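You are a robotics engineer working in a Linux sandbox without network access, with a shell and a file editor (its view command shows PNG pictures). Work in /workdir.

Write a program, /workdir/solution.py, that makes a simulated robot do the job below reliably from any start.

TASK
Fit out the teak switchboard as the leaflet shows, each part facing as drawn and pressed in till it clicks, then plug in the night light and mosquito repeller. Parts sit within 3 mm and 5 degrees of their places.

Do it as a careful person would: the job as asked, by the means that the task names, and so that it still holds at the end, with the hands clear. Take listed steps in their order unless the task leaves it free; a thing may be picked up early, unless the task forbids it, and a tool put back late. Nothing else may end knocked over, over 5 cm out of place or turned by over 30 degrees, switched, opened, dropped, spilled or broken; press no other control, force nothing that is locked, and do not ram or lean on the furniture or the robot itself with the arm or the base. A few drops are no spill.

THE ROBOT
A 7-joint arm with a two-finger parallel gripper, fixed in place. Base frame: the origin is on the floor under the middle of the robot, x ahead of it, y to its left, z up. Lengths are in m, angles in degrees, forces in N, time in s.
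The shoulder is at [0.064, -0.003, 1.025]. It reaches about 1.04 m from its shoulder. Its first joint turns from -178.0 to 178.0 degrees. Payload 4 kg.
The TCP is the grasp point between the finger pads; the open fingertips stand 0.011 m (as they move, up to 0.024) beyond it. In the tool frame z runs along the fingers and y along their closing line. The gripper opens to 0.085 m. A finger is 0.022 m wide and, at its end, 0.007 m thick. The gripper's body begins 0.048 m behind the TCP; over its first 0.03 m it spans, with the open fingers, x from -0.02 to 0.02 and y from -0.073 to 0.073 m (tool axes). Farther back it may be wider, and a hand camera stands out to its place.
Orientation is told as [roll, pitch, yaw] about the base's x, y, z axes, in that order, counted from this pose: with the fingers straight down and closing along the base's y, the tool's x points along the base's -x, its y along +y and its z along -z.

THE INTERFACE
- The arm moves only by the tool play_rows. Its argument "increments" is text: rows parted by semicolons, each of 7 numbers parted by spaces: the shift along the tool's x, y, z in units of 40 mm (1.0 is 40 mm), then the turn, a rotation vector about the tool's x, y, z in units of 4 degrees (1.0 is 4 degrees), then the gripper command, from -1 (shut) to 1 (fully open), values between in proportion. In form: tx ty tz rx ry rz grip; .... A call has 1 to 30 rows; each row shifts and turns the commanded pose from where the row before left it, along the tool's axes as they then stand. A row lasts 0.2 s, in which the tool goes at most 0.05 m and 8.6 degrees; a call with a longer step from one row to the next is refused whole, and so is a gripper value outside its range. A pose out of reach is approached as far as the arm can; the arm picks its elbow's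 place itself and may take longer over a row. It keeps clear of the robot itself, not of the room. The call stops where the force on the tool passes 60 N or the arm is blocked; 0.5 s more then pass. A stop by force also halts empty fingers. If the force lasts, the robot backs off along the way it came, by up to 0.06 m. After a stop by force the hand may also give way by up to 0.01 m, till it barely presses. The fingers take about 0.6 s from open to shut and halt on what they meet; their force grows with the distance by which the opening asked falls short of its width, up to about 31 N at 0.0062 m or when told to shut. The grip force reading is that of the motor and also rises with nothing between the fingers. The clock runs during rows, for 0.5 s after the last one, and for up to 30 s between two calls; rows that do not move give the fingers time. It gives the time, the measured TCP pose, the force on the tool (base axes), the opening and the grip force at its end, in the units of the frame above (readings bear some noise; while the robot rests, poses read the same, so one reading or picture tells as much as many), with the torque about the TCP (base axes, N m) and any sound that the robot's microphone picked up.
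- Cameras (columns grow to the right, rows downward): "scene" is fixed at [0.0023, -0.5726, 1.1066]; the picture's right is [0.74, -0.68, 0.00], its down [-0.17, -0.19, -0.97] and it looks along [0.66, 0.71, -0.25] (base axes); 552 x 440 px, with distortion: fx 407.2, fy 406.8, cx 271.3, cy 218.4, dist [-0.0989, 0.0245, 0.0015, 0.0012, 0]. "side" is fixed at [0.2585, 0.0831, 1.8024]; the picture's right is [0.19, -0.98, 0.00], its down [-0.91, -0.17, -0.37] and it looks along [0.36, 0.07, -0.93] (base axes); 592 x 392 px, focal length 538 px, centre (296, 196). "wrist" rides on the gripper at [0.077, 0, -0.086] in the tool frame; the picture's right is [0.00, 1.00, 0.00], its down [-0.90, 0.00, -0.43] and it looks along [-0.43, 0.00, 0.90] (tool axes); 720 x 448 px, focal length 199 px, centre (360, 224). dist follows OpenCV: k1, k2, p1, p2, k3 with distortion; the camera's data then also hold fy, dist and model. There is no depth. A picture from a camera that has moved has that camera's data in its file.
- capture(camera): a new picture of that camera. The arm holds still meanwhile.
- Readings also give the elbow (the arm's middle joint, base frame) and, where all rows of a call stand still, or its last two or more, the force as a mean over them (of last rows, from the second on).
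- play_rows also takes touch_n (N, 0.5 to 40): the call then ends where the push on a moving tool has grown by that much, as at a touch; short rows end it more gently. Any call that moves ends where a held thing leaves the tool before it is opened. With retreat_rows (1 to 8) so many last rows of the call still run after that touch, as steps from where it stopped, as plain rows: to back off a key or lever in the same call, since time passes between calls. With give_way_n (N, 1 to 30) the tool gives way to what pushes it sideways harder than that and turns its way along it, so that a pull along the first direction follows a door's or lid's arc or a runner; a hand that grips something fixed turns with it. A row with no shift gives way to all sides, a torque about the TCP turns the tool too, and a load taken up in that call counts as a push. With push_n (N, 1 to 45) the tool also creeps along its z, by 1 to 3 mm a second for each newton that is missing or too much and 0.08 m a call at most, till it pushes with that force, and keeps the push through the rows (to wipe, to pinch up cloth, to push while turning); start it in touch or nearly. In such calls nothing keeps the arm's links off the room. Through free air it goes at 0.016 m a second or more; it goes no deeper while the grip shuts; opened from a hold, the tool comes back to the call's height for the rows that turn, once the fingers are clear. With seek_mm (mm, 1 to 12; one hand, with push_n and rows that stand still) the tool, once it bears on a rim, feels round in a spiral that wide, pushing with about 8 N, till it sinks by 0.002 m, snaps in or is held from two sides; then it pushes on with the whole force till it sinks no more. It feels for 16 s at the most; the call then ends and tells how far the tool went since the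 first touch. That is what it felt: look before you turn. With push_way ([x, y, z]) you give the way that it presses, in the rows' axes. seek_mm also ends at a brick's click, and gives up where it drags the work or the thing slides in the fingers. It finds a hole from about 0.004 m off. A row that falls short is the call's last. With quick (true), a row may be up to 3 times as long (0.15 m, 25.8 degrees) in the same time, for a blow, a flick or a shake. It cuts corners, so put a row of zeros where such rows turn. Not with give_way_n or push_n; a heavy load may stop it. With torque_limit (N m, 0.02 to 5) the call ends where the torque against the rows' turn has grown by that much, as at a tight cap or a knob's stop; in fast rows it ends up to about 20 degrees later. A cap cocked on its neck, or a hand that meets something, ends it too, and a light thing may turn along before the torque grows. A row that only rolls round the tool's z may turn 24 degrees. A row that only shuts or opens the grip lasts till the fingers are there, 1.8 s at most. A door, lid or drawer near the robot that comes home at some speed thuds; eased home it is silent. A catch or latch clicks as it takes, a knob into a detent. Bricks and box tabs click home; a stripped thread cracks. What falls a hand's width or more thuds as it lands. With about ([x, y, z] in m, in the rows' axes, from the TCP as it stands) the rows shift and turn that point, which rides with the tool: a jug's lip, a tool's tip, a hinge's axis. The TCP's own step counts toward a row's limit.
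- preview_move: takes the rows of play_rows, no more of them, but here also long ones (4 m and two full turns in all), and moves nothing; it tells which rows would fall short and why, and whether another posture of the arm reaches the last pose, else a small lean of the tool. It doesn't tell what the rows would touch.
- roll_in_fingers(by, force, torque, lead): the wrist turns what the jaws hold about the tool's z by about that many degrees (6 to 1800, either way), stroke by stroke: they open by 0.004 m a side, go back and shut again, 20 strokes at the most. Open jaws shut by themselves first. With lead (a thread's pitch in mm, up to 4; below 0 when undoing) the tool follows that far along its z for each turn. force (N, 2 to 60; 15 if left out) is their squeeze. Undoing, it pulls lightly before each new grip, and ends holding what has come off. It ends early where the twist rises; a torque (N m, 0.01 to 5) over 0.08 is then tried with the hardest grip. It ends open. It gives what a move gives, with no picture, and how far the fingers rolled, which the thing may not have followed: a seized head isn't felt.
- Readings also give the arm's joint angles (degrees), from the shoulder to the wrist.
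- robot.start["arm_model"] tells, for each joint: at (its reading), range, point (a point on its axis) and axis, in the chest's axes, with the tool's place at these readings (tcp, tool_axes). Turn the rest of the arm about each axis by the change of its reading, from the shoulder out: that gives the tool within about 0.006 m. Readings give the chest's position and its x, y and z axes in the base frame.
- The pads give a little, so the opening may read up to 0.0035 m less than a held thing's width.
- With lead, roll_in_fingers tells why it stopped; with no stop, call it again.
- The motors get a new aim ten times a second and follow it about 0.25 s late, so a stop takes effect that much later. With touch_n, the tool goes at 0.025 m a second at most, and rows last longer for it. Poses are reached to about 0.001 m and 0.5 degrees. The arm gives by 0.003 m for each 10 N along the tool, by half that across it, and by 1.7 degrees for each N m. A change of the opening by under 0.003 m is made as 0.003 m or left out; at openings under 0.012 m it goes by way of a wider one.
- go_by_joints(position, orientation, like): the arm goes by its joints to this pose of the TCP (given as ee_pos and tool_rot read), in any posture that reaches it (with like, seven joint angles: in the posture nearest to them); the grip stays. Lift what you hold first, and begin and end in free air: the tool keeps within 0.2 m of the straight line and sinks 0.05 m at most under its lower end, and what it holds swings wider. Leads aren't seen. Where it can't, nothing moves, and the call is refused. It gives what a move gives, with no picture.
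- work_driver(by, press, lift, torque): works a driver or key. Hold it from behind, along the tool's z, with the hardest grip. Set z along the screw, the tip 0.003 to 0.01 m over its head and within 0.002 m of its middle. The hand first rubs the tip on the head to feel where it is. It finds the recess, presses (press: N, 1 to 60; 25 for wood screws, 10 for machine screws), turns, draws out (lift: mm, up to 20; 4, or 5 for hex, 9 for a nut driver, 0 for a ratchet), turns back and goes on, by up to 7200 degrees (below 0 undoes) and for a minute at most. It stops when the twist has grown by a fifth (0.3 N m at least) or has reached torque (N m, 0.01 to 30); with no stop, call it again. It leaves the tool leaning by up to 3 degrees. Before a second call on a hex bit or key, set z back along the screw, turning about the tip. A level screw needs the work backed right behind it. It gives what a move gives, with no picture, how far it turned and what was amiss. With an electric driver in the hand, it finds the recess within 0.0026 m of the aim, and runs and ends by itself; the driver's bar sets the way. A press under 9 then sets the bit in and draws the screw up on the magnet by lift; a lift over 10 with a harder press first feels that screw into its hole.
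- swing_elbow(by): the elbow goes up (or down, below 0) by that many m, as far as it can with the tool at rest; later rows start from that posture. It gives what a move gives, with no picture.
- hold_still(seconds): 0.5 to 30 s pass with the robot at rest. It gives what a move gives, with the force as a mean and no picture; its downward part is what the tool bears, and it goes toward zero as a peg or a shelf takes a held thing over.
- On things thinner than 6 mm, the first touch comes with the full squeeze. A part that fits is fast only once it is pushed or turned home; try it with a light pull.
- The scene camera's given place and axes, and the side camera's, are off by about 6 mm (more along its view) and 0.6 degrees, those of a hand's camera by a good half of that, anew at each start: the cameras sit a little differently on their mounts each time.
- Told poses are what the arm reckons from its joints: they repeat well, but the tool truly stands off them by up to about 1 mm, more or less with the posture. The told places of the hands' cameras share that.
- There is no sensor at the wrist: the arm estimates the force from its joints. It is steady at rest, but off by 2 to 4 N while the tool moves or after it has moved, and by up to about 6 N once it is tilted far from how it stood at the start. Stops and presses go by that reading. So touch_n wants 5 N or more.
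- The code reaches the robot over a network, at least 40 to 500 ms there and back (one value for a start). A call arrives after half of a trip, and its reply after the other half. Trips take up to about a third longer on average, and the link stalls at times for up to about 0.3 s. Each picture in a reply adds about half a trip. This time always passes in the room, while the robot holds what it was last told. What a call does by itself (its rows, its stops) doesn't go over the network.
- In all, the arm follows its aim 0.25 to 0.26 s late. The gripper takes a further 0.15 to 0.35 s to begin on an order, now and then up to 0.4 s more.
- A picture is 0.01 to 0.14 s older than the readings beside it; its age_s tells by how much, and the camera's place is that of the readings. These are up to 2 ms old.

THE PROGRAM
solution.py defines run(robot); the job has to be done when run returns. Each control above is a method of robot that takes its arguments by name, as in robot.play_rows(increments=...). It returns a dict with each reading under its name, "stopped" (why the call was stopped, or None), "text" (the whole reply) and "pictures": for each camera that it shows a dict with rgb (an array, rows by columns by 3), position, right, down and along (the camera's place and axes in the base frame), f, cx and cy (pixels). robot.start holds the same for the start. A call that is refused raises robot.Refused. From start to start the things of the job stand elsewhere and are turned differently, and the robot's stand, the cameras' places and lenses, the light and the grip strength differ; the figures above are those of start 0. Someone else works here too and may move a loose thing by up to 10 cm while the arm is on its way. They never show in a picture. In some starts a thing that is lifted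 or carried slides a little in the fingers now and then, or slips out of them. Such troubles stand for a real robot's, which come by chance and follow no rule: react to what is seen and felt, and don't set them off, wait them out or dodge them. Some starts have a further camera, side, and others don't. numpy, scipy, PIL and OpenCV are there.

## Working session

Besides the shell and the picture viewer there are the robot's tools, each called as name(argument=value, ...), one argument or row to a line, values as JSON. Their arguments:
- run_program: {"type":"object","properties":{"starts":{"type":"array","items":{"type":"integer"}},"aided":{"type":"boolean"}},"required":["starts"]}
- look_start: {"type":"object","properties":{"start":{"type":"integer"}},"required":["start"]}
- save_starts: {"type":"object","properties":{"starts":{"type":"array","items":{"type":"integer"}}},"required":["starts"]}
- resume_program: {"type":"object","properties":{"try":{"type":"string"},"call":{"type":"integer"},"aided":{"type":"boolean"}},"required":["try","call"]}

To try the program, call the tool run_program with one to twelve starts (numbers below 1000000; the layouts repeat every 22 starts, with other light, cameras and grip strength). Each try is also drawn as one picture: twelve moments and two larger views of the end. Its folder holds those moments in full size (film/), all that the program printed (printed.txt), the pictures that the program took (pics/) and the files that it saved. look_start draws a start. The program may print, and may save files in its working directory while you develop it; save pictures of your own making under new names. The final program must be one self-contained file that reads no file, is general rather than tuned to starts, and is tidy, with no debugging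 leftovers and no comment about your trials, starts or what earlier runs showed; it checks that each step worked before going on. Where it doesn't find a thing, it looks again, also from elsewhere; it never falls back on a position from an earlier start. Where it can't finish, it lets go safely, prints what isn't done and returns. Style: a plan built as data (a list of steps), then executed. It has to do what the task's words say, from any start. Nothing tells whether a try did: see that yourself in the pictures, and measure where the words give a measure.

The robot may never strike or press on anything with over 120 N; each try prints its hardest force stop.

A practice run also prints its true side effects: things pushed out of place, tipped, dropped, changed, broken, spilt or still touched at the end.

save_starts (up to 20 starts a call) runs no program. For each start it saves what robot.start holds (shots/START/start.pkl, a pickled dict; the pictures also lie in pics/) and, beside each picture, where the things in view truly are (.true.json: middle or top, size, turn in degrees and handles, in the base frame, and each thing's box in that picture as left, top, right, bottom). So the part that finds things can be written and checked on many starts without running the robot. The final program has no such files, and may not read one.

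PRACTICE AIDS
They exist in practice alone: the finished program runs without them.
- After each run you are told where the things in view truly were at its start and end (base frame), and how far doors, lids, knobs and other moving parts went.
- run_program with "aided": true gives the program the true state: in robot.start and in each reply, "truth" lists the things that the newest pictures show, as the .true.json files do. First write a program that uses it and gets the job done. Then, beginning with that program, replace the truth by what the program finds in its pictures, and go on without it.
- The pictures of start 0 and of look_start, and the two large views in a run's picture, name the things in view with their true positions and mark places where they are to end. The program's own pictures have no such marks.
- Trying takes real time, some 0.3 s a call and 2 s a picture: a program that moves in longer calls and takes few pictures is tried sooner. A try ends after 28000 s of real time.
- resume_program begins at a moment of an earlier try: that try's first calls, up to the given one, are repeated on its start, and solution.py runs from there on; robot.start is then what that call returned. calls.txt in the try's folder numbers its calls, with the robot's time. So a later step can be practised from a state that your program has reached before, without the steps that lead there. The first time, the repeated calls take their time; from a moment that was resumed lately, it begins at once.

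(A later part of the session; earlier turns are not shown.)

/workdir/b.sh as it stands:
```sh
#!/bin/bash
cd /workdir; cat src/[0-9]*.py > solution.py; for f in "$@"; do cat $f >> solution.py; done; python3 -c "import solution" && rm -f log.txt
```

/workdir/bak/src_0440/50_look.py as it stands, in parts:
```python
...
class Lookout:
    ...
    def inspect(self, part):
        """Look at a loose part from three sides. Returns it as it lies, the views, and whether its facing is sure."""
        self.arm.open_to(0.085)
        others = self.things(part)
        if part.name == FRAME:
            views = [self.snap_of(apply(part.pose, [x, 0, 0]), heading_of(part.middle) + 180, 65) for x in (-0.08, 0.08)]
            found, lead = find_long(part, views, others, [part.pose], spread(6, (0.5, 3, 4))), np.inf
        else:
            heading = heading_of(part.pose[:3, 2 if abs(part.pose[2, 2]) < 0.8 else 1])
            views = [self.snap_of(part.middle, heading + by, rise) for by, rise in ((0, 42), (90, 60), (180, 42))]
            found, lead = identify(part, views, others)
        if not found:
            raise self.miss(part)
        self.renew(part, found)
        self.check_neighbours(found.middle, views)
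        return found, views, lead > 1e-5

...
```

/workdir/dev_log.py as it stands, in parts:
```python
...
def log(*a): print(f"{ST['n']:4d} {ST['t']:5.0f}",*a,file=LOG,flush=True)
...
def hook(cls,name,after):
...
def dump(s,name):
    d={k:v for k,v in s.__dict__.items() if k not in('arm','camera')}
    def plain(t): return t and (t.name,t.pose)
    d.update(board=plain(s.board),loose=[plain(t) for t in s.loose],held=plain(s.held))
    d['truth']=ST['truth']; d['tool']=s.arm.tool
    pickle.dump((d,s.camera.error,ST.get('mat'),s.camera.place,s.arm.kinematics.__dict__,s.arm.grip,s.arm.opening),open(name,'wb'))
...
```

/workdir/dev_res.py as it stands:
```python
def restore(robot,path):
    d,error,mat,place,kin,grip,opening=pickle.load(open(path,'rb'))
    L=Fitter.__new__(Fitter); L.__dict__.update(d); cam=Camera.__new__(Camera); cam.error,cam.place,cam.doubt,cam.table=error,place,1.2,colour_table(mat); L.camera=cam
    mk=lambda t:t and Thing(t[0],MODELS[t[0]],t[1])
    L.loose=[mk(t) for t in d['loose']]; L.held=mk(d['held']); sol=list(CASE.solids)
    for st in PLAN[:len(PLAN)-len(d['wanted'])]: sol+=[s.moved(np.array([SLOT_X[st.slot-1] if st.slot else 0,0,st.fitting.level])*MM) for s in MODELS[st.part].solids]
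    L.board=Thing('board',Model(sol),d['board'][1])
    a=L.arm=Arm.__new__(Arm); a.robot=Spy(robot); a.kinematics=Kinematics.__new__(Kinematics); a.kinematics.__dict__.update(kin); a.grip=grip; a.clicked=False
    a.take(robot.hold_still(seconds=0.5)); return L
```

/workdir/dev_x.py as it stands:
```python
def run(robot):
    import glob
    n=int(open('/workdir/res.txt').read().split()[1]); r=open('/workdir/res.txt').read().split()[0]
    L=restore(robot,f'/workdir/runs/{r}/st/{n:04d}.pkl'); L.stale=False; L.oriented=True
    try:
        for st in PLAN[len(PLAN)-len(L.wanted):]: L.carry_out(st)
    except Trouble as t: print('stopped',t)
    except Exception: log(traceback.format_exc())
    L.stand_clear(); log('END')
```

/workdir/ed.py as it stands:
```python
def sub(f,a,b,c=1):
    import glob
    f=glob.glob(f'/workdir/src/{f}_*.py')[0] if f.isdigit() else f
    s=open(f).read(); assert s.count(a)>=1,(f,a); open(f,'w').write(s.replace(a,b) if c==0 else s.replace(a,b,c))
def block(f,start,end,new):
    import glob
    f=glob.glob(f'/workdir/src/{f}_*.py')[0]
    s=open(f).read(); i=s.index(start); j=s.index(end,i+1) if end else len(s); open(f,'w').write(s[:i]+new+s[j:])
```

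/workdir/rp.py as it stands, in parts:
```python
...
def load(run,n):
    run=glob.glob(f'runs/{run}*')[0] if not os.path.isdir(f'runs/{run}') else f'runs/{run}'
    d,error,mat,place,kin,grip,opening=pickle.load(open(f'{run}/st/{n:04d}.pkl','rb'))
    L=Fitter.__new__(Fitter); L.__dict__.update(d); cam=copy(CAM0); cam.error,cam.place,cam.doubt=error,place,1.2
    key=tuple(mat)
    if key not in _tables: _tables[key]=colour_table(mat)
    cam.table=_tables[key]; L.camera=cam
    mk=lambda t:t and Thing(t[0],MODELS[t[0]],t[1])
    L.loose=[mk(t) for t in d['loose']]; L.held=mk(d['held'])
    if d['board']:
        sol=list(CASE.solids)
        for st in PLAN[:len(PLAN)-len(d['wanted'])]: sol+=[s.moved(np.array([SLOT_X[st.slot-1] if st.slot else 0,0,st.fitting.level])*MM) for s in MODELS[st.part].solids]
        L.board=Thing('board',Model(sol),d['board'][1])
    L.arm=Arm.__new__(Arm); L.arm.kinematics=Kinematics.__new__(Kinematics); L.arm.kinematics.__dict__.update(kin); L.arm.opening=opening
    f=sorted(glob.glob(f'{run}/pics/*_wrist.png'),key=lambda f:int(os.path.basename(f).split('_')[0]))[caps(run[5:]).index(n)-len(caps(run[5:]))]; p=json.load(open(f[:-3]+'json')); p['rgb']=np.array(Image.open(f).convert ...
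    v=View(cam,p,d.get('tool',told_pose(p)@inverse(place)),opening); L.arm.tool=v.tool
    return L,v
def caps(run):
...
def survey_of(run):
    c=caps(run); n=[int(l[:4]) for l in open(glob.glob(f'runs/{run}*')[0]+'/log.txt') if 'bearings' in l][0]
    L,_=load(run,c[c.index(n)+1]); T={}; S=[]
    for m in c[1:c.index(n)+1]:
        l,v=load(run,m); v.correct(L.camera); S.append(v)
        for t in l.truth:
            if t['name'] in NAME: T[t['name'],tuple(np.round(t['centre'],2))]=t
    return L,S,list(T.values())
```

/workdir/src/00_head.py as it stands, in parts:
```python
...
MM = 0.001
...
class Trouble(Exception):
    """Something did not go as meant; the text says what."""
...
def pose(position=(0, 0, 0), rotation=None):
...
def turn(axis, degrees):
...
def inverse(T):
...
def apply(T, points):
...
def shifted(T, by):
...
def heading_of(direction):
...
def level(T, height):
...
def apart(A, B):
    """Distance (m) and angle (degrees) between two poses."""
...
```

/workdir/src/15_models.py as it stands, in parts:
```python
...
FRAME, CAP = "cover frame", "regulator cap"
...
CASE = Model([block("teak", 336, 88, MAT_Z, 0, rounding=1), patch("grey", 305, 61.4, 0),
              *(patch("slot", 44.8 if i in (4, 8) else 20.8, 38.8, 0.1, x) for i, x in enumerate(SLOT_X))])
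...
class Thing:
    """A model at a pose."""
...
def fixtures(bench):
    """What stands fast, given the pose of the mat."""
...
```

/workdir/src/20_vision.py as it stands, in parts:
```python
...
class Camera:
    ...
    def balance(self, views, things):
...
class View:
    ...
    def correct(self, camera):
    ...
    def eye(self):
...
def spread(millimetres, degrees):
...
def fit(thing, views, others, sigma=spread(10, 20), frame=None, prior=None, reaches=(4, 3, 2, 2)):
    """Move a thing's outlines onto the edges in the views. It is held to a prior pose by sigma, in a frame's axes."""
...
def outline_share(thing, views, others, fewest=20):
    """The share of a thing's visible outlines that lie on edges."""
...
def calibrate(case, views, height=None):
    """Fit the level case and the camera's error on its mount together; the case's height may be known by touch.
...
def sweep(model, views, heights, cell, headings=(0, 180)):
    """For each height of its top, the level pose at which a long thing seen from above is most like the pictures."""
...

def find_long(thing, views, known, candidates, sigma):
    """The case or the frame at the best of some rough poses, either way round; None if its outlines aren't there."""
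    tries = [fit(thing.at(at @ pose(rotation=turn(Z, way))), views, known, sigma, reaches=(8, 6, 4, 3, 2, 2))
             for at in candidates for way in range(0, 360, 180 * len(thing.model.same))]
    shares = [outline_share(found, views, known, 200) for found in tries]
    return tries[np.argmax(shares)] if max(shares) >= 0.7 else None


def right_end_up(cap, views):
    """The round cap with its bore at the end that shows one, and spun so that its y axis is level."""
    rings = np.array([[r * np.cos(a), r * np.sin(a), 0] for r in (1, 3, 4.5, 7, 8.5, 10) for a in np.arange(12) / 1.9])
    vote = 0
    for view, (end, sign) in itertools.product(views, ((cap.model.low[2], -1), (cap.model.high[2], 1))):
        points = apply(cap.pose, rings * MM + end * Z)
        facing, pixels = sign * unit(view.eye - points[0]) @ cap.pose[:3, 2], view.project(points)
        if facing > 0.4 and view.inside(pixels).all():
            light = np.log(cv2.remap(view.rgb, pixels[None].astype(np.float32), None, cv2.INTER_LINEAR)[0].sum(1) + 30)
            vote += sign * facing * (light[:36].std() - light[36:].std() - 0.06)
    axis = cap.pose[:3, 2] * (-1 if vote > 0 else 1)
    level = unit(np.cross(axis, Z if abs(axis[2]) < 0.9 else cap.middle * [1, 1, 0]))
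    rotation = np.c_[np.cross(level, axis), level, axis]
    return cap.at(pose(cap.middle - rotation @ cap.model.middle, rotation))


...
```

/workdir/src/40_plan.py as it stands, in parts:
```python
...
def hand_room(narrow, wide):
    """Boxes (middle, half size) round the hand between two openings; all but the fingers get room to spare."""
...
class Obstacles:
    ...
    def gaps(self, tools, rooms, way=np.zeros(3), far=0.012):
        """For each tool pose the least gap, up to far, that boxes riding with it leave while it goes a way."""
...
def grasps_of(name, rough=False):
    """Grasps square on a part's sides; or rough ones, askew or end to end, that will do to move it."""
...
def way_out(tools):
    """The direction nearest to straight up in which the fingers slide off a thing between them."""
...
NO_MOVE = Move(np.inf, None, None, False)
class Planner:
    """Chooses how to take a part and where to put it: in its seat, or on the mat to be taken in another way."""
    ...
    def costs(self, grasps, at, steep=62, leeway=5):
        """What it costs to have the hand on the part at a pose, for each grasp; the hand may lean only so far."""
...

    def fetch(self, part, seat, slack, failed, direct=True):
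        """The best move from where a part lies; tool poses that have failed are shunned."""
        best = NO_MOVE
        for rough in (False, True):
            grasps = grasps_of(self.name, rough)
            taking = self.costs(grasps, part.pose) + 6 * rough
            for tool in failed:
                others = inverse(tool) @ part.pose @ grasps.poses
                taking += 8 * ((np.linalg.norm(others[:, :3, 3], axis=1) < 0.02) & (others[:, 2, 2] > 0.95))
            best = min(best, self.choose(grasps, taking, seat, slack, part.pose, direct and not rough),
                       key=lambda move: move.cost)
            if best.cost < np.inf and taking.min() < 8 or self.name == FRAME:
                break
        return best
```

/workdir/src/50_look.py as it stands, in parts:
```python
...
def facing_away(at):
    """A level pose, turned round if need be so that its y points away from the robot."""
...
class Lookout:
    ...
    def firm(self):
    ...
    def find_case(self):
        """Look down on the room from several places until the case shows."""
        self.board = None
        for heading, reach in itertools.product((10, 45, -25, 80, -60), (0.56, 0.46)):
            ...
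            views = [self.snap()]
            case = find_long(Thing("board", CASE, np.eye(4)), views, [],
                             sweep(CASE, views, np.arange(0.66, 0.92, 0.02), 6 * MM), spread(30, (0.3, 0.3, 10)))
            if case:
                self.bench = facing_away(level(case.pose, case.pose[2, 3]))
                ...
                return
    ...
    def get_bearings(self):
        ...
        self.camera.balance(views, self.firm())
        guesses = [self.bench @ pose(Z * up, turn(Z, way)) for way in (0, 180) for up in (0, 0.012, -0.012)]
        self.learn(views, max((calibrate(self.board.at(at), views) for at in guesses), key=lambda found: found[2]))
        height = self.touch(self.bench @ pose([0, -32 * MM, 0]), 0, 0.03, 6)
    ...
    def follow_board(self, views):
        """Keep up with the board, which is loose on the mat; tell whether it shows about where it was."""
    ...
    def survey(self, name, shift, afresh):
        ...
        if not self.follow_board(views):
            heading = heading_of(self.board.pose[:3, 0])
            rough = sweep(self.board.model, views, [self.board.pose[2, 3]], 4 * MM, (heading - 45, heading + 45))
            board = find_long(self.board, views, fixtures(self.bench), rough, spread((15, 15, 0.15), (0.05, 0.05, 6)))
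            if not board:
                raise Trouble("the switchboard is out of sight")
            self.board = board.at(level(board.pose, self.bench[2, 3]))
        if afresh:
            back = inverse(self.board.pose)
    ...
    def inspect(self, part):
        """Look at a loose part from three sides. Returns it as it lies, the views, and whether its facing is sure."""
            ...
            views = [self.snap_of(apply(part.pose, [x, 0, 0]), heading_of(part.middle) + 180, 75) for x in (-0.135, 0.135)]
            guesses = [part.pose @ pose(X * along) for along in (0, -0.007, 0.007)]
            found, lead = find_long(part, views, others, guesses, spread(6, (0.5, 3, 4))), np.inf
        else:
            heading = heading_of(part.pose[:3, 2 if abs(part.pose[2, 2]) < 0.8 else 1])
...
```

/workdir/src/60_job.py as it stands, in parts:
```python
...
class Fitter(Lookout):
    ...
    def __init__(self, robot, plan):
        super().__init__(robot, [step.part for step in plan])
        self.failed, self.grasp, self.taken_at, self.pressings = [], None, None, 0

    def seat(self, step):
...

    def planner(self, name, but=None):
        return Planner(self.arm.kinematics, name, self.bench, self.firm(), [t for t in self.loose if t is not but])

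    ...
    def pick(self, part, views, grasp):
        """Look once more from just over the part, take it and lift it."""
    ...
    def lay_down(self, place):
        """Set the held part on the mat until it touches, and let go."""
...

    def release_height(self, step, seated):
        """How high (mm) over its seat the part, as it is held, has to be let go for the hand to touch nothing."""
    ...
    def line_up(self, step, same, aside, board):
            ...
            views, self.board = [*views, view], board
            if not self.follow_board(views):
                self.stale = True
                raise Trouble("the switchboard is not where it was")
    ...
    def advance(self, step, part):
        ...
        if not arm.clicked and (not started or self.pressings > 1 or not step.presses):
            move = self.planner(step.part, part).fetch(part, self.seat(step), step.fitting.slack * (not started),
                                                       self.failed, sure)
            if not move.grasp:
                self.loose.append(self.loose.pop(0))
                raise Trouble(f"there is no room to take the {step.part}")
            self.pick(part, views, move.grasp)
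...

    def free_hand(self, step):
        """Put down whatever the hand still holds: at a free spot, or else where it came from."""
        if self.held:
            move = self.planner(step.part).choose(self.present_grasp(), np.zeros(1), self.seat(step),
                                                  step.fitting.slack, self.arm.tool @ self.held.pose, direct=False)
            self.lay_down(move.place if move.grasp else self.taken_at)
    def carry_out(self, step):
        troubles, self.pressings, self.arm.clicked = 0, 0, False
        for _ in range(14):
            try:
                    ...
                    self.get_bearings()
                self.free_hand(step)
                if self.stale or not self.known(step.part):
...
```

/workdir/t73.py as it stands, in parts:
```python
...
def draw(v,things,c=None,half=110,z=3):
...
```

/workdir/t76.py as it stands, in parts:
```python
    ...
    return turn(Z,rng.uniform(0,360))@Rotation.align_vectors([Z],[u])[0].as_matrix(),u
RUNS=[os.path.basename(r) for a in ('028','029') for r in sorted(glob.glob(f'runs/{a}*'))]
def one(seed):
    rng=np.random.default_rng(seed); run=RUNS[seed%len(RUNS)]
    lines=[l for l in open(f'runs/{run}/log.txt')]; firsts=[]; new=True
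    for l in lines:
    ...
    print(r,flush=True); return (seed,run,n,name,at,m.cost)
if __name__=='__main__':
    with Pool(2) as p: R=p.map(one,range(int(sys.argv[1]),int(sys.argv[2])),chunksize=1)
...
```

```bash
cd /workdir && export OMP_NUM_THREADS=1 OPENBLAS_NUM_THREADS=1; cat > t77.py <<'EOF'
from t73 import *
run='030_start220'; c=caps(run); print(c[:8])
L,v=load(run,c[0]); v.correct(CAM0)
t=time.time(); cand=sweep(CASE,[v],np.arange(0.66,0.92,0.02),6*MM); print(time.time()-t)
th=Thing('board',CASE,np.eye(4)); R=[]
for at in cand:
    for way in (0,180):
        f=fit(th.at(at@pose(rotation=turn(Z,way))),[v],[],spread(30,(0.3,0.3,10)),reaches=(8,6,4,3,2,2)); s=outline_share(f,[v],[],200)
        R.append((s,f)); print((at[:3,3]*1e3).round(),way,(f.pose[:3,3]*1e3).round(),round(heading_of(f.pose[:3,0])),round(s,2))
b=max(R,key=lambda r:r[0])[1]
Image.fromarray(draw(v,[(b,(0,0,255)),(th.at(pose([.717,.14,.791],turn(Z,-90))),(0,255,0))],half=200,z=2)).save('v/a.png')
EOF
python3 t77.py
```

```text
[3, 5, 7, 9, 12, 14, 23, 25]
4.305227041244507
[773. 197. 660.] 0 [771. 199. 661.] 90 0.55
[773. 197. 660.] 180 [771. 202. 660.] -90 0.61
[761. 192. 680.] 0 [748. 180. 708.] 89 0.54
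[761. 192. 680.] 180 [754. 188. 691.] -91 0.56
[746. 104. 700.] 0 [733. 109. 715.] 90 0.64
[746. 104. 700.] 180 [737. 105. 705.] -90 0.65
[740. 116. 720.] 0 [730. 119. 744.] 88 0.53
[740. 116. 720.] 180 [727. 122. 755.] -91 0.53
[733. 122. 740.] 0 [730. 119. 744.] 88 0.51
[733. 122. 740.] 180 [726. 123. 755.] -91 0.53
[727. 122. 760.] 0 [724. 127. 763.] 89 0.6
[727. 122. 760.] 180 [727. 123. 755.] -91 0.53
[716. 110. 780.] 0 [715. 108. 787.] 90 0.77
[716. 110. 780.] 180 [715. 110. 789.] -90 0.79
[710. 104. 800.] 0 [714. 108. 792.] 90 0.75
[710. 104. 800.] 180 [714. 110. 790.] -90 0.79
[704. 122. 820.] 0 [712. 132. 798.] 90 0.72
[704. 122. 820.] 180 [712. 133. 796.] -90 0.76
[697. 151. 840.] 0 [702. 149. 822.] 91 0.48
[697. 151. 840.] 180 [701. 150. 825.] -89 0.49
[691. 157. 860.] 0 [697. 158. 855.] 90 0.46
[691. 157. 860.] 180 [698. 158. 853.] -90 0.57
[685. 163. 880.] 0 [691. 164. 875.] 90 0.55
[685. 163. 880.] 180 [690. 165. 876.] -90 0.54
[679. 145. 900.] 0 [681. 145. 892.] 89 0.51
[679. 145. 900.] 180 [679. 146. 895.] -91 0.49
```

View /workdir/v/a.png

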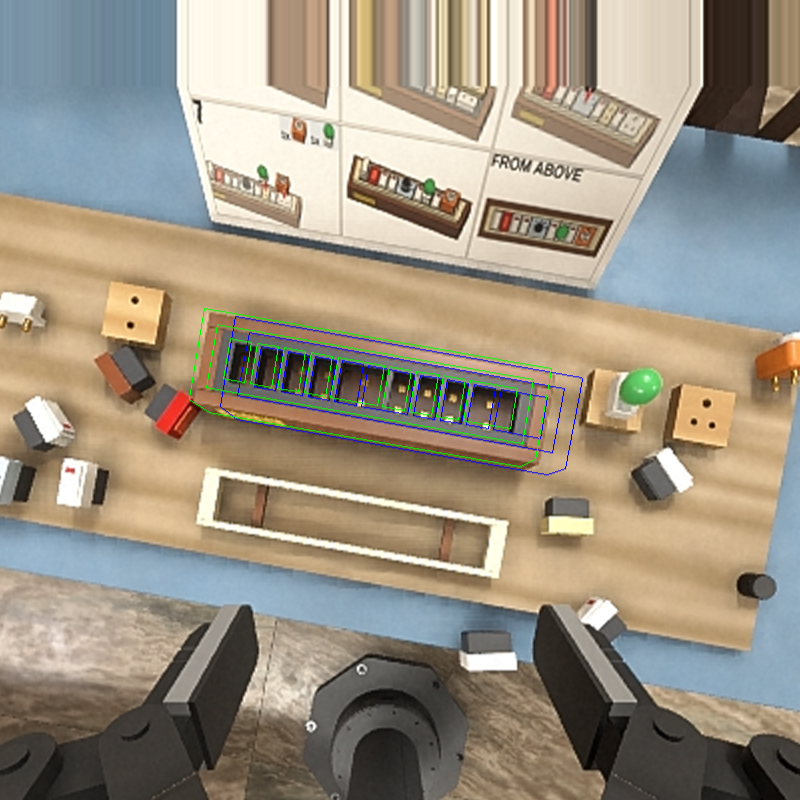

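```bash
cd /workdir && export OMP_NUM_THREADS=1 OPENBLAS_NUM_THREADS=1; cp -r src bak/src_1220; cat > /tmp/e.py <<'EOF'
from ed import *
block('20','def find_long','def right_end_up','''def find_long(thing, views, known, candidates, sigma):
    """The case or the frame at the best of some rough poses; None if its outlines aren't there.
    Slid along its length, above all by a slot's pitch, such a thing still fits fairly well, so that is tried too."""
    def best_of(poses):
        tries = [fit(thing.at(at), views, known, sigma, reaches=(8, 6, 4, 3, 2, 2)) for at in poses]
        return max(((found, outline_share(found, views, known, 200)) for found in tries), key=lambda pair: pair[1])

    first = best_of(candidates)[0].pose
    found, share = best_of(first @ pose(X * along * MM) for along in (0, -7, 7, -16, 16, -26, 26, -38, 38, -52, 52))
    return found if share >= 0.7 else None


''')
sub('50','''            case = find_long(Thing("board", CASE, np.eye(4)), views, [],
                             sweep(CASE, views, np.arange(0.66, 0.92, 0.02), 6 * MM), spread(30, (0.3, 0.3, 10)))
''','''            rough = [at @ pose(rotation=turn(Z, way)) for at in sweep(CASE, views, np.arange(0.66, 0.92, 0.02), 6 * MM)
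                     for way in (0, 180)]
            case = find_long(Thing("board", CASE, np.eye(4)), views, [], rough, spread(30, (0.3, 0.3, 10)))
''')
sub('50','''        guesses = [self.bench @ pose(Z * up, turn(Z, way)) for way in (0, 180) for up in (0, 0.012, -0.012)]
''','''        guesses = [self.bench @ pose(np.array([along, 0, up]) * MM, turn(Z, way))
                   for along, up, way in itertools.product((0, -26, 26), (0, 12, -12), (0, 180))]
''')
block('50','        if not self.follow_board(views):\n            heading','        if afresh:','''        heading = heading_of(self.board.pose[:3, 0])
        rough = [self.board.pose, *sweep(self.board.model, views, [self.bench[2, 3]], 4 * MM, (heading - 45, heading + 45))]
        board = find_long(self.board, views, fixtures(self.bench), rough, spread((15, 15, 0.15), (0.05, 0.05, 6)))
        self.board = board or self.board
        if not self.follow_board(views):
            raise Trouble("the switchboard is out of sight")
''')
sub('50','''            guesses = [part.pose @ pose(X * along) for along in (0, -0.007, 0.007)]
            found, lead = find_long(part, views, others, guesses, spread(6, (0.5, 3, 4))), np.inf
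''','''            found, lead = find_long(part, views, others, [part.pose], spread(6, (0.5, 3, 4))), np.inf
''')
EOF
python3 /tmp/e.py; ./b.sh; cat > t78.py <<'EOF'
"bearings benchmark: first find + calibration margins"
from rp import *
from multiprocessing import Pool
def one(run):
    c=caps(run); log=open(f'runs/{run}/log.txt').read().split('\n')
    n=[int(l[:4]) for l in log if 'learn' in l][0]; nb=[int(l[:4]) for l in log if 'bearings' in l][0]
    B=load(run,c[c.index(nb)+1])[0].board.pose
    if run=='030_start220': B=shifted(B,[0,0.0247,0])
    V=[load(run,m)[1] for m in c[:c.index(n)+1]]; cam=copy(CAM0)
    for v in V: v.correct(cam)
    v=V[-6]; t=time.time()
    rough=[at@pose(rotation=turn(Z,w)) for at in sweep(CASE,[v],np.arange(0.66,0.92,0.02),6*MM) for w in (0,180)]
    case=find_long(Thing('board',CASE,np.eye(4)),[v],[],rough,spread(30,(0.3,0.3,10))); t1=time.time()-t
    if not case: print(run,'NONE'); return
    bench=facing_away(level(case.pose,case.pose[2,3])); board=case.at(bench); views=V[-5:]
    cam.balance(views,[board,*fixtures(bench)]); R=[]; t=time.time()
    for a,u,w in itertools.product((0,-26,26),(0,12,-12),(0,180)):
        f,_,s=calibrate(board.at(bench@pose(np.array([a,0,u])*MM,turn(Z,w))),views); d=apart(f.pose,B); R.append((s,d[0]<0.005 and d[1]<3))
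    print(run,len(V),'first',(apply(inverse(B),case.pose[:3,3])*1e3).round(),round(outline_share(case,[v],[],200),2),'right',round(max([s for s,ok in R if ok],default=0),2),sum(ok for _,ok in R),'wrong',round(max(s for s,ok in R if not ok),2),round(t1),round(time.time()-t),flush=True)
if __name__=='__main__':
    runs=[os.path.basename(r) for a in sys.argv[1:] for r in sorted(glob.glob(f'runs/{a}*'))]
    with Pool(2) as p: p.map(one,runs,chunksize=1)
EOF
timeout 575 python3 t78.py 030 029 028
```

```text
030_start213 6 first [ 1. -1.  1.] 0.98 right 0.92 3 wrong 0.85 6 9
030_start214 6 first [ 5.  2. -4.] 0.99 right 0.96 3 wrong 0.89 8 9
030_start216 6 first [ 1. -1.  4.] 0.97 right 0.96 3 wrong 0.88 6 8
030_start217 6 first [-2.  3.  5.] 0.89 right 0.98 3 wrong 0.9 6 9
030_start218 6 first [-4.  3. -4.] 0.9 right 0.98 3 wrong 0.9 6 10
030_start219 6 first [-0. -2.  0.] 0.97 right 0.96 3 wrong 0.89 6 10
030_start220 6 first [ 4. -3. -1.] 0.94 right 0.98 3 wrong 0.91 7 9
030_start221 6 first [0. 5. 0.] 0.91 right 0.98 3 wrong 0.91 6 8
029_start208 6 first [ 0. -1.  3.] 0.98 right 0.98 3 wrong 0.9 6 9
029_start209 6 first [-0.  1. -1.] 0.98 right 0.98 3 wrong 0.91 8 10
029_start210 6 first [-1. -4. -3.] 0.92 right 0.92 3 wrong 0.85 8 10
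029_start211 6 first [ 2. -3.  0.] 0.91 right 0.98 3 wrong 0.9 7 8
029_start212 6 first [-1. -1. -9.] 0.97 right 0.99 2 wrong 0.91 7 8
029_start213 6 first [ 1. -0.  1.] 0.98 right 0.98 3 wrong 0.89 5 9
029_start214 6 first [ 5.  2. -3.] 1.0 right 0.97 3 wrong 0.9 6 8
029_start215 6 first [-4. -4.  2.] 0.86 right 0.98 3 wrong 0.9 6 8
028_start200 6 first [-3. -6.  0.] 0.98 right 0.94 3 wrong 0.87 6 9
028_start201 6 first [-1. -6. -5.] 0.96 right 0.98 2 wrong 0.91 6 8
028_start203 6 first [-1.  2.  5.] 0.94 right 0.98 3 wrong 0.91 6 9
028_start202 6 first [ 4. -3. -0.] 0.88 right 0.99 3 wrong 0.9 7 9
028_start204 6 first [-5. -3.  2.] 0.88 right 0.98 3 wrong 0.9 5 8
028_start205 6 first [-1.  1. -1.] 0.93 right 0.94 3 wrong 0.86 5 8
028_start206 6 first [-2. -2.  5.] 0.88 right 0.96 3 wrong 0.88 5 8
028_start207 6 first [ 3.  1. -4.] 0.87 right 0.95 3 wrong 0.88 5 9
```

```bash
cd /workdir && export OMP_NUM_THREADS=1 OPENBLAS_NUM_THREADS=1; python3 an2.py 030_start21 030_start221 | grep -v REFUSED | cut -c1-200; awk '$1<=330' runs/030_start216/log.txt | grep -E "inspect|plan|TROUBLE|picked|FITTED|survey" | cut -c1-170
```

```text
030_start213 snaps 14 fitted 14 2/3/2 1/4/1 1/2/1 2/3/1 1/4/1 2/3/1 1/2/0 1/4/1 1/2/0 1/2/0 1/2/0 2/8/1 1/2/0 2/10/1 END real 2038 cpu 359 pics 160
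        109:STOP pla the held thing left the tool; the com
030_start214 snaps 14 fitted 14 2/3/2 2/3/1 2/4/1 1/4/1 2/4/1 1/2/0 1/3/0 2/3/0 1/2/1 1/3/1 1/2/0 2/3/1 1/2/0 2/3/0 END real 1936 cpu 348 pics 157
030_start216 snaps 14 fitted 14 4/4/2 2/9/1 2/11/1 2/4/1 2/4/1 2/3/0 1/2/0 2/4/0 1/2/0 1/3/0 1/3/0 1/11/1 1/2/0 1/3/0 END real 2574 cpu 485 pics 221
         61:TROUBLE the fan regulator is not where it was
       SURVEY
        109:TROUBLE the fingers met something on their way to the rocker
        127:TROUBLE the fingers met something on their way to the rocker
       SURVEY
030_start217 snaps 14 fitted 14 1/2/2 2/3/1 2/4/1 1/2/0 2/3/1 1/2/1 1/3/0 1/2/1 2/3/0 1/2/0 1/2/0 4/4/1 1/3/0 2/3/1 END real 2194 cpu 425 pics 174
        540:STOP pla the held thing left the tool; the com
        540:TROUBLE the arm was stopped: stopped in row 1: the held thin
        544:TROUBLE the fuse carrier slipped out of the fingers
       SURVEY
        666:STOP pla the held thing left the tool; the com
030_start218 snaps 14 fitted 14 2/3/1 1/2/1 2/3/0 2/4/0 2/3/1 2/4/1 1/2/1 2/5/1 1/2/0 1/2/1 1/2/0 2/5/1 1/4/0 2/3/0 END real 2139 cpu 393 pics 182
        118:TROUBLE the rocker is not where it was
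       SURVEY
030_start219 snaps 14 fitted 14 2/3/2 1/4/1 2/3/1 2/3/1 2/3/0 2/3/1 1/2/0 1/3/1 1/2/0 1/4/0 1/2/0 2/4/1 1/2/0 1/4/0 END real 1994 cpu 343 pics 155
030_start221 snaps 14 fitted 14 2/3/1 2/3/1 1/2/1 1/4/1 2/3/1 2/3/1 1/2/1 2/3/1 1/4/1 1/3/1 1/2/0 2/4/1 1/6/0 2/3/0 END real 2005 cpu 369 pics 178
        118:TROUBLE the rocker is not where it was
       SURVEY
  61   188 TROUBLE the fan regulator is not where it was
  91   253 survey {'afresh': False} 14 14
 101   301 inspect rocker [-284.  -69.  -32.] moved [0.4 0.9]  True
 101   301 plan 57.9 w 45 c 0.4 y [-0.  1.  0.] 30 > 60 stage [ 380. -120.  -24.] ptilt 0
 109   349 TROUBLE the fingers met something on their way to the rocker
 119   372 inspect rocker [-284.  -69.  -32.] moved [0.3 0.5]  True
 119   372 plan 64.2 w 38 c 0.8 y [-0.  1.  0.] 1 > 4 stage [ 380. -120.  -33.] ptilt 86
 127   417 TROUBLE the fingers met something on their way to the rocker
 158   485 survey {'afresh': True} 14 14
 166   536 inspect rocker [254. -49. -32.] moved [0.6 0.8]  True
 166   536 plan 17.9 w 45 c 0.3 y [-0.  1.  0.] 8 > 6 stage [280. -60. -33.] ptilt 86
 172   564 picked 45.1 refit [ 0.  -0.1 -0.  -0.1  0.2 -0.2] short [-0.5 -0.  -0.1]
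 186   597 inspect rocker [280. -60. -32.] moved [0.2 4.3]  True
 186   597 plan 10.0 w 45 c 0.5 y [ 0. -1.  0.] 50 > 40 final [ 0. -0.  6.] ptilt 0
 194   618 picked 45.1 refit [-0.  -0.  -0.1 -0.1  0.2  0. ] short [-0.   0.  -0.3]
 217   669 FITTED rocker  real 1001 cpu 272 pics 72
 228   698 inspect rocker [ 23.  74. -32.] moved [0.8 1.5]  True
 228   698 plan 18.0 w 45 c 0.3 y [0. 1. 0.] 10 > 14 stage [ 300. -140.  -33.] ptilt 86
 236   730 picked 44.9 refit [-0.1  0.1  0.   0.  -0.1  0.3] short [-0.2  0.   0.6]
 254   769 inspect rocker [ 300. -139.  -32.] moved [1.1 2.9]  True
 254   769 plan 10.3 w 45 c 0.8 y [ 0. -1.  0.] 49 > 40 final [ 0.  0. 10.] ptilt 0
 262   790 picked 45.1 refit [-0.   0.  -0.1  0.1  0.1  0.1] short [-0.5  0.  -0.2]
 301   876 FITTED rocker  real 1178 cpu 294 pics 90
 308   894 inspect rocker [-269. -106.  -32.] moved [1.2 2.2]  True
 308   894 plan 18.7 w 38 c 0.8 y [ 0. -1.  0.] 2 > 4 stage [280. -60. -33.] ptilt 86
 314   924 picked 38.1 refit [ 0.1 -0.   0.  -0.  -0.   0. ] short [ 0.6  0.  -0.2]
```

```bash
cd /workdir && grep -B8 -A22 "arm was stopped" runs/030_start217/log.txt | grep -v "board True" | cut -c1-170 | sed 's/true d \[\]//'; grep -B6 -A8 "slipped" runs/030_start220/log.txt | grep -v "board True" | cut -c1-170 | sed 's/true d \[\]//'
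```

```text
 518  1332       off [-0.3  0.1 -4. ] 0.3
 519  1332 FITTED regulator cap  real 1526 cpu 259 pics 118
 531  1367     lead inf share 0.81
 531  1367 inspect fuse carrier [-284.  114.  -33.] moved [0.5 0.5]  True
 531  1367 plan 37.7 w 42 c 3.2 y [ 0. -1.  0.] 38 > 37 stage [-176. -138.  -32.] ptilt 103
 539  1415 picked 40.0 refit [ 0.1 -0.1  0.   0.2  0.  -0. ] short [0.2 0.  0.2]
 540  1416   STOP play_rows stopped in row 1: the held thing left the tool; the commanded pose is now the measured one [-1.4, -0.6, 0.8]
 540  1416 TROUBLE the arm was stopped: stopped in row 1: the held thing left the tool; the commanded pose is now the measured one
 544  1447 TROUBLE the fuse carrier slipped out of the fingers
 574  1501 survey {'afresh': False} 3 3
 584  1528     lead inf share 0.88
 584  1528 inspect fuse carrier [-257.  121.  -33.] moved [0.4 1.3]  True
 584  1528 plan 53.4 w 42 c 2.9 y [0. 1. 0.] 48 > 47 stage [-184. -142.  -32.] ptilt 103
 592  1572 picked 41.9 refit [ 0.2 -0.2 -0.2  0.1 -0.1  0.1] short [-0.5  0.   0.3]
 596  1582     held d [-1.4 -0.2  3.4] [ 0.3 -2.7  0. ]  sh 0.93 
 599  1590 let go [-184.3 -142.9  -32.8 -123.4  -32.8  -98.5] False
 612  1616     lead inf share 0.84
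 612  1616 inspect fuse carrier [-180. -141.  -33.] moved [0.8 0.9]  True
 612  1616 plan 34.0 w 42 c 2.8 y [ 0. -1.  0.] 12 > 13 stage [-180. -135.  -32.] ptilt 103
 620  1656 picked 41.9 refit [-0.   0.1 -0.   0.   0.   0. ] short [-0.2  0.   0.1]
 622  1661     held d [ 0.1 -0.2  0.1] [ 0.1 -0.1 -0.1]  sh 1.05 
 625  1668 let go [-180.2 -134.9  -31.7   79.1  -79.    62.4] False
 636  1695     lead inf share 0.79
 636  1695 inspect fuse carrier [-180. -140.  -33.] moved [0.5 1.3]  True
 636  1695 plan 19.7 w 42 c 4.1 y [ 0. -1.  0.] 62 > 40 final [ 0. -0.  6.] ptilt 0
 638  1722   swing [ 61.  38.   0. 122. -73. -54.  22.] [ 62.  38.   1. 123. -72. -54.  21.]
 644  1733 picked 41.9 refit [-0.   0.  -0.  -0.   0.1  0.1] short [-0.7  0.   0.1]
 646  1735 REFUSED go_by_joints it found no way there; nothing moved
 647  1735 REFUSED go_by_joints it found no way there; nothing moved
1654  3375 survey {'afresh': True} 7 8
1666  3430     lead 62.8 share 0.73
1666  3430 inspect fan regulator [ 300. -139.  -20.] moved [0.4 0.5]  True
1666  3430 plan 0.5 w 45 c 0.3 y [ 0. -1.  0.] 0 > 0 final [0. 0. 0.] ptilt 0
1673  3449   STOP play_rows stopped in row 5: the held thing left the tool; the commanded pose is now the measured one [-1.2, 1.0, -1.0]
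1673  3449 picked 32.8 refit [-0.1  0.   0.1 -0.1  0.2 -0. ] short [ 0.1  0.  -0.7]
1677  3456 TROUBLE the fan regulator slipped out of the fingers
1704  3495 survey {'afresh': True} 8 8
1716  3552     lead 83.6 share 0.8
1716  3552 inspect fan regulator [ 305. -139.  -20.] moved [0.5 0.9]  True
1716  3552 plan 0.5 w 45 c 0.3 y [ 0. -1.  0.] 0 > 0 final [-0.  0.  0.] ptilt 0
1723  3571 picked 44.8 refit [-0.   0.1 -0.   0.1  0.1 -0. ] short [ 0.5  0.  -0.5]
1727  3578     held d [-0.1 -0.1  0. ] [ 0.  -0.5 -0.3]  sh 0.99 
```

```bash
cd /workdir && export OMP_NUM_THREADS=1 OPENBLAS_NUM_THREADS=1; cat > t79.py <<'EOF'
from t73 import *
run=sys.argv[1]; out=[]
for n in map(int,sys.argv[2:]):
    n=max(c for c in caps(run) if c<=n); L,v=load(run,n)
    out.append(draw(v,[(t,(0,0,255) if i else (0,255,0)) for i,t in enumerate(L.loose) if np.linalg.norm(t.middle-L.loose[0].middle)<0.12],half=110,z=2))
Image.fromarray(np.hstack(out)).save('v/a.png')
EOF
python3 t79.py 030_start216 101 108 126; cat runs/02[2-9]*/log.txt runs/030*/log.txt | grep " plan " | awk '{c=$4; b=int(c/10)*10; h[b]++} END{for(k in h) print k,h[k]}' | sort -n | tr '\n' ';'
```

```text
0 465;10 377;20 100;30 44;40 12;50 3;60 1;
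```

View /workdir/v/a.png

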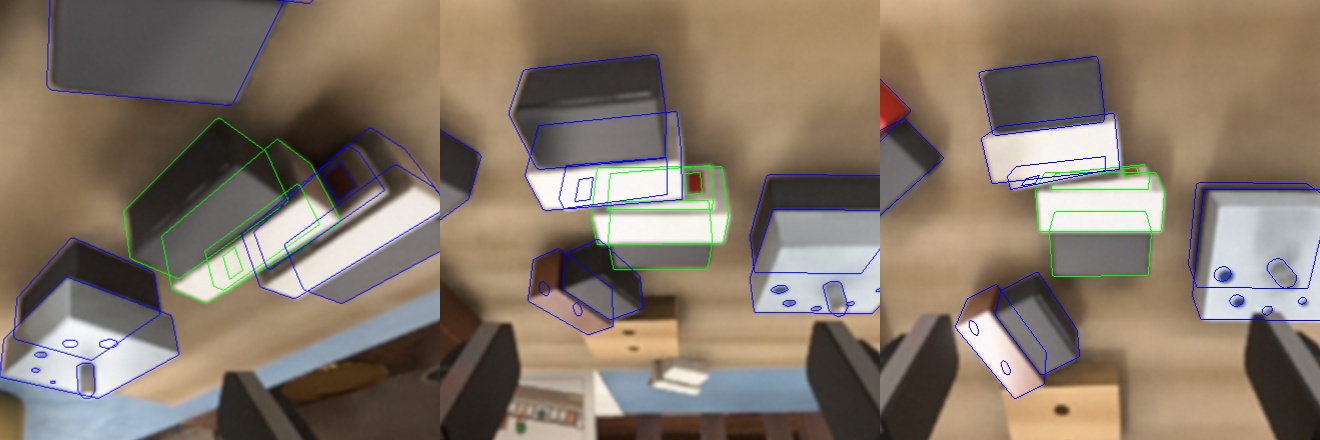

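```bash
cd /workdir && grep bearings runs/030_start216/log.txt; awk '$1>=194 && $1<=301' runs/030_start216/log.txt | grep -vE "lead|inspect" | cut -c1-110 | sed 's/true d \[\]//'; echo;  awk '$1>=660' runs/030_start213/log.txt | grep -vE "lead|board" | cut -c1-110 | sed 's/true d \[\]//'
```

```text
  49   122 bearings [-0.  -0.2  4.3  0.3 -0.2  0.5] [616.9  39.8 790.6]  bench [-0.3  0.1 -0.   0.   0.  -0. ] 14
 194   618 picked 45.1 refit [-0.  -0.  -0.1 -0.1  0.2  0. ] short [-0.   0.  -0.3]
 198   627     held d [-2.9  0.   4.3] [-0.1 -6.7  0.2]  sh 0.9 
 198   627     board True [-0.  -0.4 -0. ]
 202   636     held d [-2.4  0.   3.7] [ 0.2 -6.   0.2]  sh 0.89 
 202   636     board True [ 0.1 -0.4 -0. ]
 206   646     held d [-2.3  0.   3.7] [-0.2 -5.5  0. ]  sh 0.92 
 206   646     board True [ 0.  -0.3 -0. ]
 206   646       off [0. 0. 4.] 0.0
 207   650       off [-0.6 -0.1  5.6] 0.5
 209   654 let go [-76.6  -0.1   5.6   0.2   0.3   0.3] False
 215   668   heard snap
 216   669 touch 0.1
 217   669     board True [ 0.7 -0.7  0. ]
 217   669 FITTED rocker  real 1001 cpu 272 pics 72
 228   698 plan 18.0 w 45 c 0.3 y [0. 1. 0.] 10 > 14 stage [ 300. -140.  -33.] ptilt 86
 236   730 picked 44.9 refit [-0.1  0.1  0.   0.  -0.1  0.3] short [-0.2  0.   0.6]
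 240   738     held d [-0.4 -0.   1.9] [0.1 5.  0.3]  sh 0.95 
 243   746 let go [ 299.  -139.1  -33.5  -44.6  -77.4  -47.7] False
 254   769 plan 10.3 w 45 c 0.8 y [ 0. -1.  0.] 49 > 40 final [ 0.  0. 10.] ptilt 0
 262   790 picked 45.1 refit [-0.   0.  -0.1  0.1  0.1  0.1] short [-0.5  0.  -0.2]
 266   800     held d [-0.1 -0.1 -0. ] [-0.9 -0.1 -0.1]  sh 0.89 
 266   800     board True [ 0.  -0.6  0. ]
 270   810     held d [-1.9  0.1  2. ] [-0.3 -1.6  0.5]  sh 0.92 
 270   810     board True [ 0.1 -0.5 -0. ]
 274   820     held d [-1.7  0.1  1.8] [-0.2 -1.5  0.5]  sh 0.91 
 274   820     board True [ 0.1 -0.4 -0. ]
 274   820       off [ 0.  0. 11.] 0.0
 275   824       off [ 0.3 -0.4 20. ] 0.4
 277   825     held d [-0.2 -0.1 -0. ] [-0.8 -0.2  0.2]  sh 0.91 
 277   825     board True [ 0.  -0.3  0. ]
 281   835     held d [-1.8  0.   1.9] [-0.3 -1.5  0.4]  sh 0.92 
 281   835     board True [-0.1 -0.3  0. ]
 283   839     held d [-1.8  0.1  1.8] [-0.2 -1.6  0.5]  sh 0.88 
 283   839     board True [-0.1 -0.3  0. ]
 283   839       off [-0.  0. 11.] 0.0
 284   843       off [ 0.7  0.4 20. ] 0.3
 286   844     held d [-1.8  0.1  1.8] [-0.2 -1.5  0.4]  sh 0.9 
 286   844     board True [ 0.  -0.3 -0. ]
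 288   848     held d [-1.8  0.1  1.9] [-0.2 -1.6  0.6]  sh 0.91 
 288   848     board True [ 0.1 -0.4 -0. ]
 288   848       off [-1.7 -0.  11. ] 0.0
 289   852       off [-3.5 -0.1  7.8] 0.4
 291   856 let go [-53.5  -0.1   7.8  -0.3   0.3   0.1] False
 299   875   heard snap
 300   876 touch -0.0
 301   876     board True [ 1.  -0.2  0.1]
 301   876 FITTED rocker  real 1178 cpu 294 pics 90

 665  1658 picked 42.0 refit [-0.   0.   0.1  0.1 -0.   0. ] short [ 0.2  0.  -0.3]
 669  1667     held d [-13.8   0.1   7.6] [ 0.2 13.8  0. ]  sh 0.72 
 673  1682     held d [-13.4   0.    7.3] [-0.  14.4  0.2]  sh 0.8 
 677  1690     held d [-13.5   0.1   7.5] [-0.2 14.4  0.1]  sh 0.79 
 681  1700     held d [-13.6   0.    7.5] [-0.1 14.4  0.2]  sh 0.82 
 683  1705       off [0. 0. 6.] 0.0
 684  1708       off [ 0.   0.5 15.6] 0.3
 686  1709     held d [-13.4   0.1   7.3] [-0.2 14.3  0. ]  sh 0.8 
 688  1712     held d [-13.5   0.1   7.4] [-0.2 14.4 -0.1]  sh 0.81 
 688  1712       off [0. 0. 6.] 0.0
 689  1715       off [ 0.1  0.3 15.6] 0.6
 691  1716     held d [-13.3   0.1   7.2] [-0.2 14.4 -0. ]  sh 0.76 
 694  1722     held d [-13.6   0.1   7.5] [-0.2 14.4 -0. ]  sh 0.81 
 696  1725     held d [-13.5   0.1   7.4] [-0.2 14.5  0.1]  sh 0.78 
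 696  1725       off [-1.7  0.   6. ] 0.0
 697  1729       off [-1.5 -0.3  3.3] 0.2
 699  1732 let go [114.5  -0.3  19.3  -0.1   0.1  -0.1] False
 705  1744   heard snap
 706  1745 touch 0.6
 707  1745 FITTED mosquito repeller  real 2035 cpu 359 pics 160
 709  1749 END real 2038 cpu 359 pics 160
```

```bash
cd /workdir && export OMP_NUM_THREADS=1 OPENBLAS_NUM_THREADS=1; cat > /tmp/e.py <<'EOF'
from ed import *
block('40','    def fetch','        best = NO_MOVE','''    def is_cramped(self, part, move):
        """Whether there is no move, or only one in which the fingers have to shove other parts aside."""
        if not move.grasp:
            return True
        tool = part.pose @ move.grasp[0]
        return self.loose.gaps(tool[None], hand_room(*move.grasp[1:3]), 0.05 * way_out(tool))[0] < -2 * MM

    def fetch(self, part, seat, slack, failed, direct=True):
        """The best move from where a part lies; tool poses that have failed are shunned."""
''')
sub('60','''        self.failed, self.grasp, self.taken_at, self.pressings = [], None, None, 0''','''        self.steps = {step.part: step for step in plan}
        self.failed, self.grasp, self.taken_at, self.pressings = [], None, None, 0''')
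sub('60','''    def planner(self, name, but=None):
        return Planner(self.arm.kinematics, name, self.bench, self.firm(), [t for t in self.loose if t is not but])''','''    def planner(self, name, *but):
        return Planner(self.arm.kinematics, name, self.bench, self.firm(), [t for t in self.loose if t not in but])''')
sub('60','''    def release_height(''','''    def make_room(self, part):
        """Carry off a neighbour that hems a part in; tell whether there was one that could be taken."""
        def cost_without(other):
            return self.planner(part.name, part, other).costs(grasps_of(part.name), part.pose).min()

        near = [t for t in self.loose if t.name != FRAME and 0 < np.linalg.norm(t.middle - part.middle) < 0.09]
        for other in sorted(near, key=cost_without):
            other, views, _ = self.inspect(other)
            step, planner = self.steps[other.name], self.planner(other.name, other)
            move = planner.fetch(other, self.seat(step), step.fitting.slack, self.failed, direct=False)
            if not planner.is_cramped(other, move):
                self.pick(other, views, move.grasp)
                self.lay_down(move.place)
                return True
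        return False

    def release_height(''')
sub('60','''            move = self.planner(step.part, part).fetch(part, self.seat(step), step.fitting.slack * (not started),
                                                       self.failed, sure)
''','''            planner = self.planner(step.part, part)
            move = planner.fetch(part, self.seat(step), step.fitting.slack * (not started), self.failed, sure)
            if planner.is_cramped(part, move) and self.make_room(part):
                return None
''')
sub('60','''                self.loose.append(self.loose.pop(0))
''','''                self.loose.sort(key=lambda thing: thing is part)
''')
sub('60','''    def free_hand(self, step):''','''    def free_hand(self):''')
sub('60','''        if self.held:
            move = self.planner(step.part).choose''','''        if self.held:
            step = self.steps[self.held.name]
            move = self.planner(step.part).choose''')
sub('60','self.free_hand(step)','self.free_hand()')
sub('60','for _ in range(14):','for _ in range(16):')
EOF
python3 /tmp/e.py; cat >> dev_log.py <<'EOF'
hook(Fitter,'make_room',lambda s,r,p:log('TROUBLE(made room)',p.name,r))
EOF
sed -i "s/L.__dict__.update(d); cam=Camera/L.__dict__.update(d); L.steps={s.part:s for s in PLAN}; cam=Camera/" dev_res.py
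sed -i "s/if k not in('arm','camera')/if k not in('arm','camera','steps')/" dev_log.py
sed -i "s/L.__dict__.update(d); cam=copy/L.__dict__.update(d); L.steps={s.part:s for s in PLAN}; cam=copy/" rp.py
sed -i 's/L.stale=False; L.oriented=True/L.oriented=True/' dev_x.py
ls runs/030_start216/st | head -40 | tr '\n' ' '; grep -n "capture" runs/030_start216/calls.txt | sed -n 34,42p; echo "030_start216 91" > res.txt; ./b.sh dev_log.py dev_res.py dev_x.py
```

```text
0003.pkl 0005.pkl 0007.pkl 0009.pkl 0012.pkl 0014.pkl 0022.pkl 0024.pkl 0026.pkl 0028.pkl 0030.pkl 0032.pkl 0035.pkl 0037.pkl 0039.pkl 0041.pkl 0043.pkl 0045.pkl 0047.pkl 0049.pkl 0052.pkl 0057.pkl 0061.pkl 0065.pkl 0067.pkl 0069.pkl 0071.pkl 0073.pkl 0075.pkl 0077.pkl 0079.pkl 0081.pkl 0083.pkl 0085.pkl 0087.pkl 0089.pkl 0091.pkl 0094.pkl 0099.pkl 0101.pkl 85:85 242.5 s capture
87:87 246.4 s capture
89:89 249.6 s capture
91:91 253.2 s capture
94:94 283.2 s capture
99:99 297.8 s capture
101:101 301.5 s capture
106:106 343.3 s capture
112:112 354.2 s capture
```

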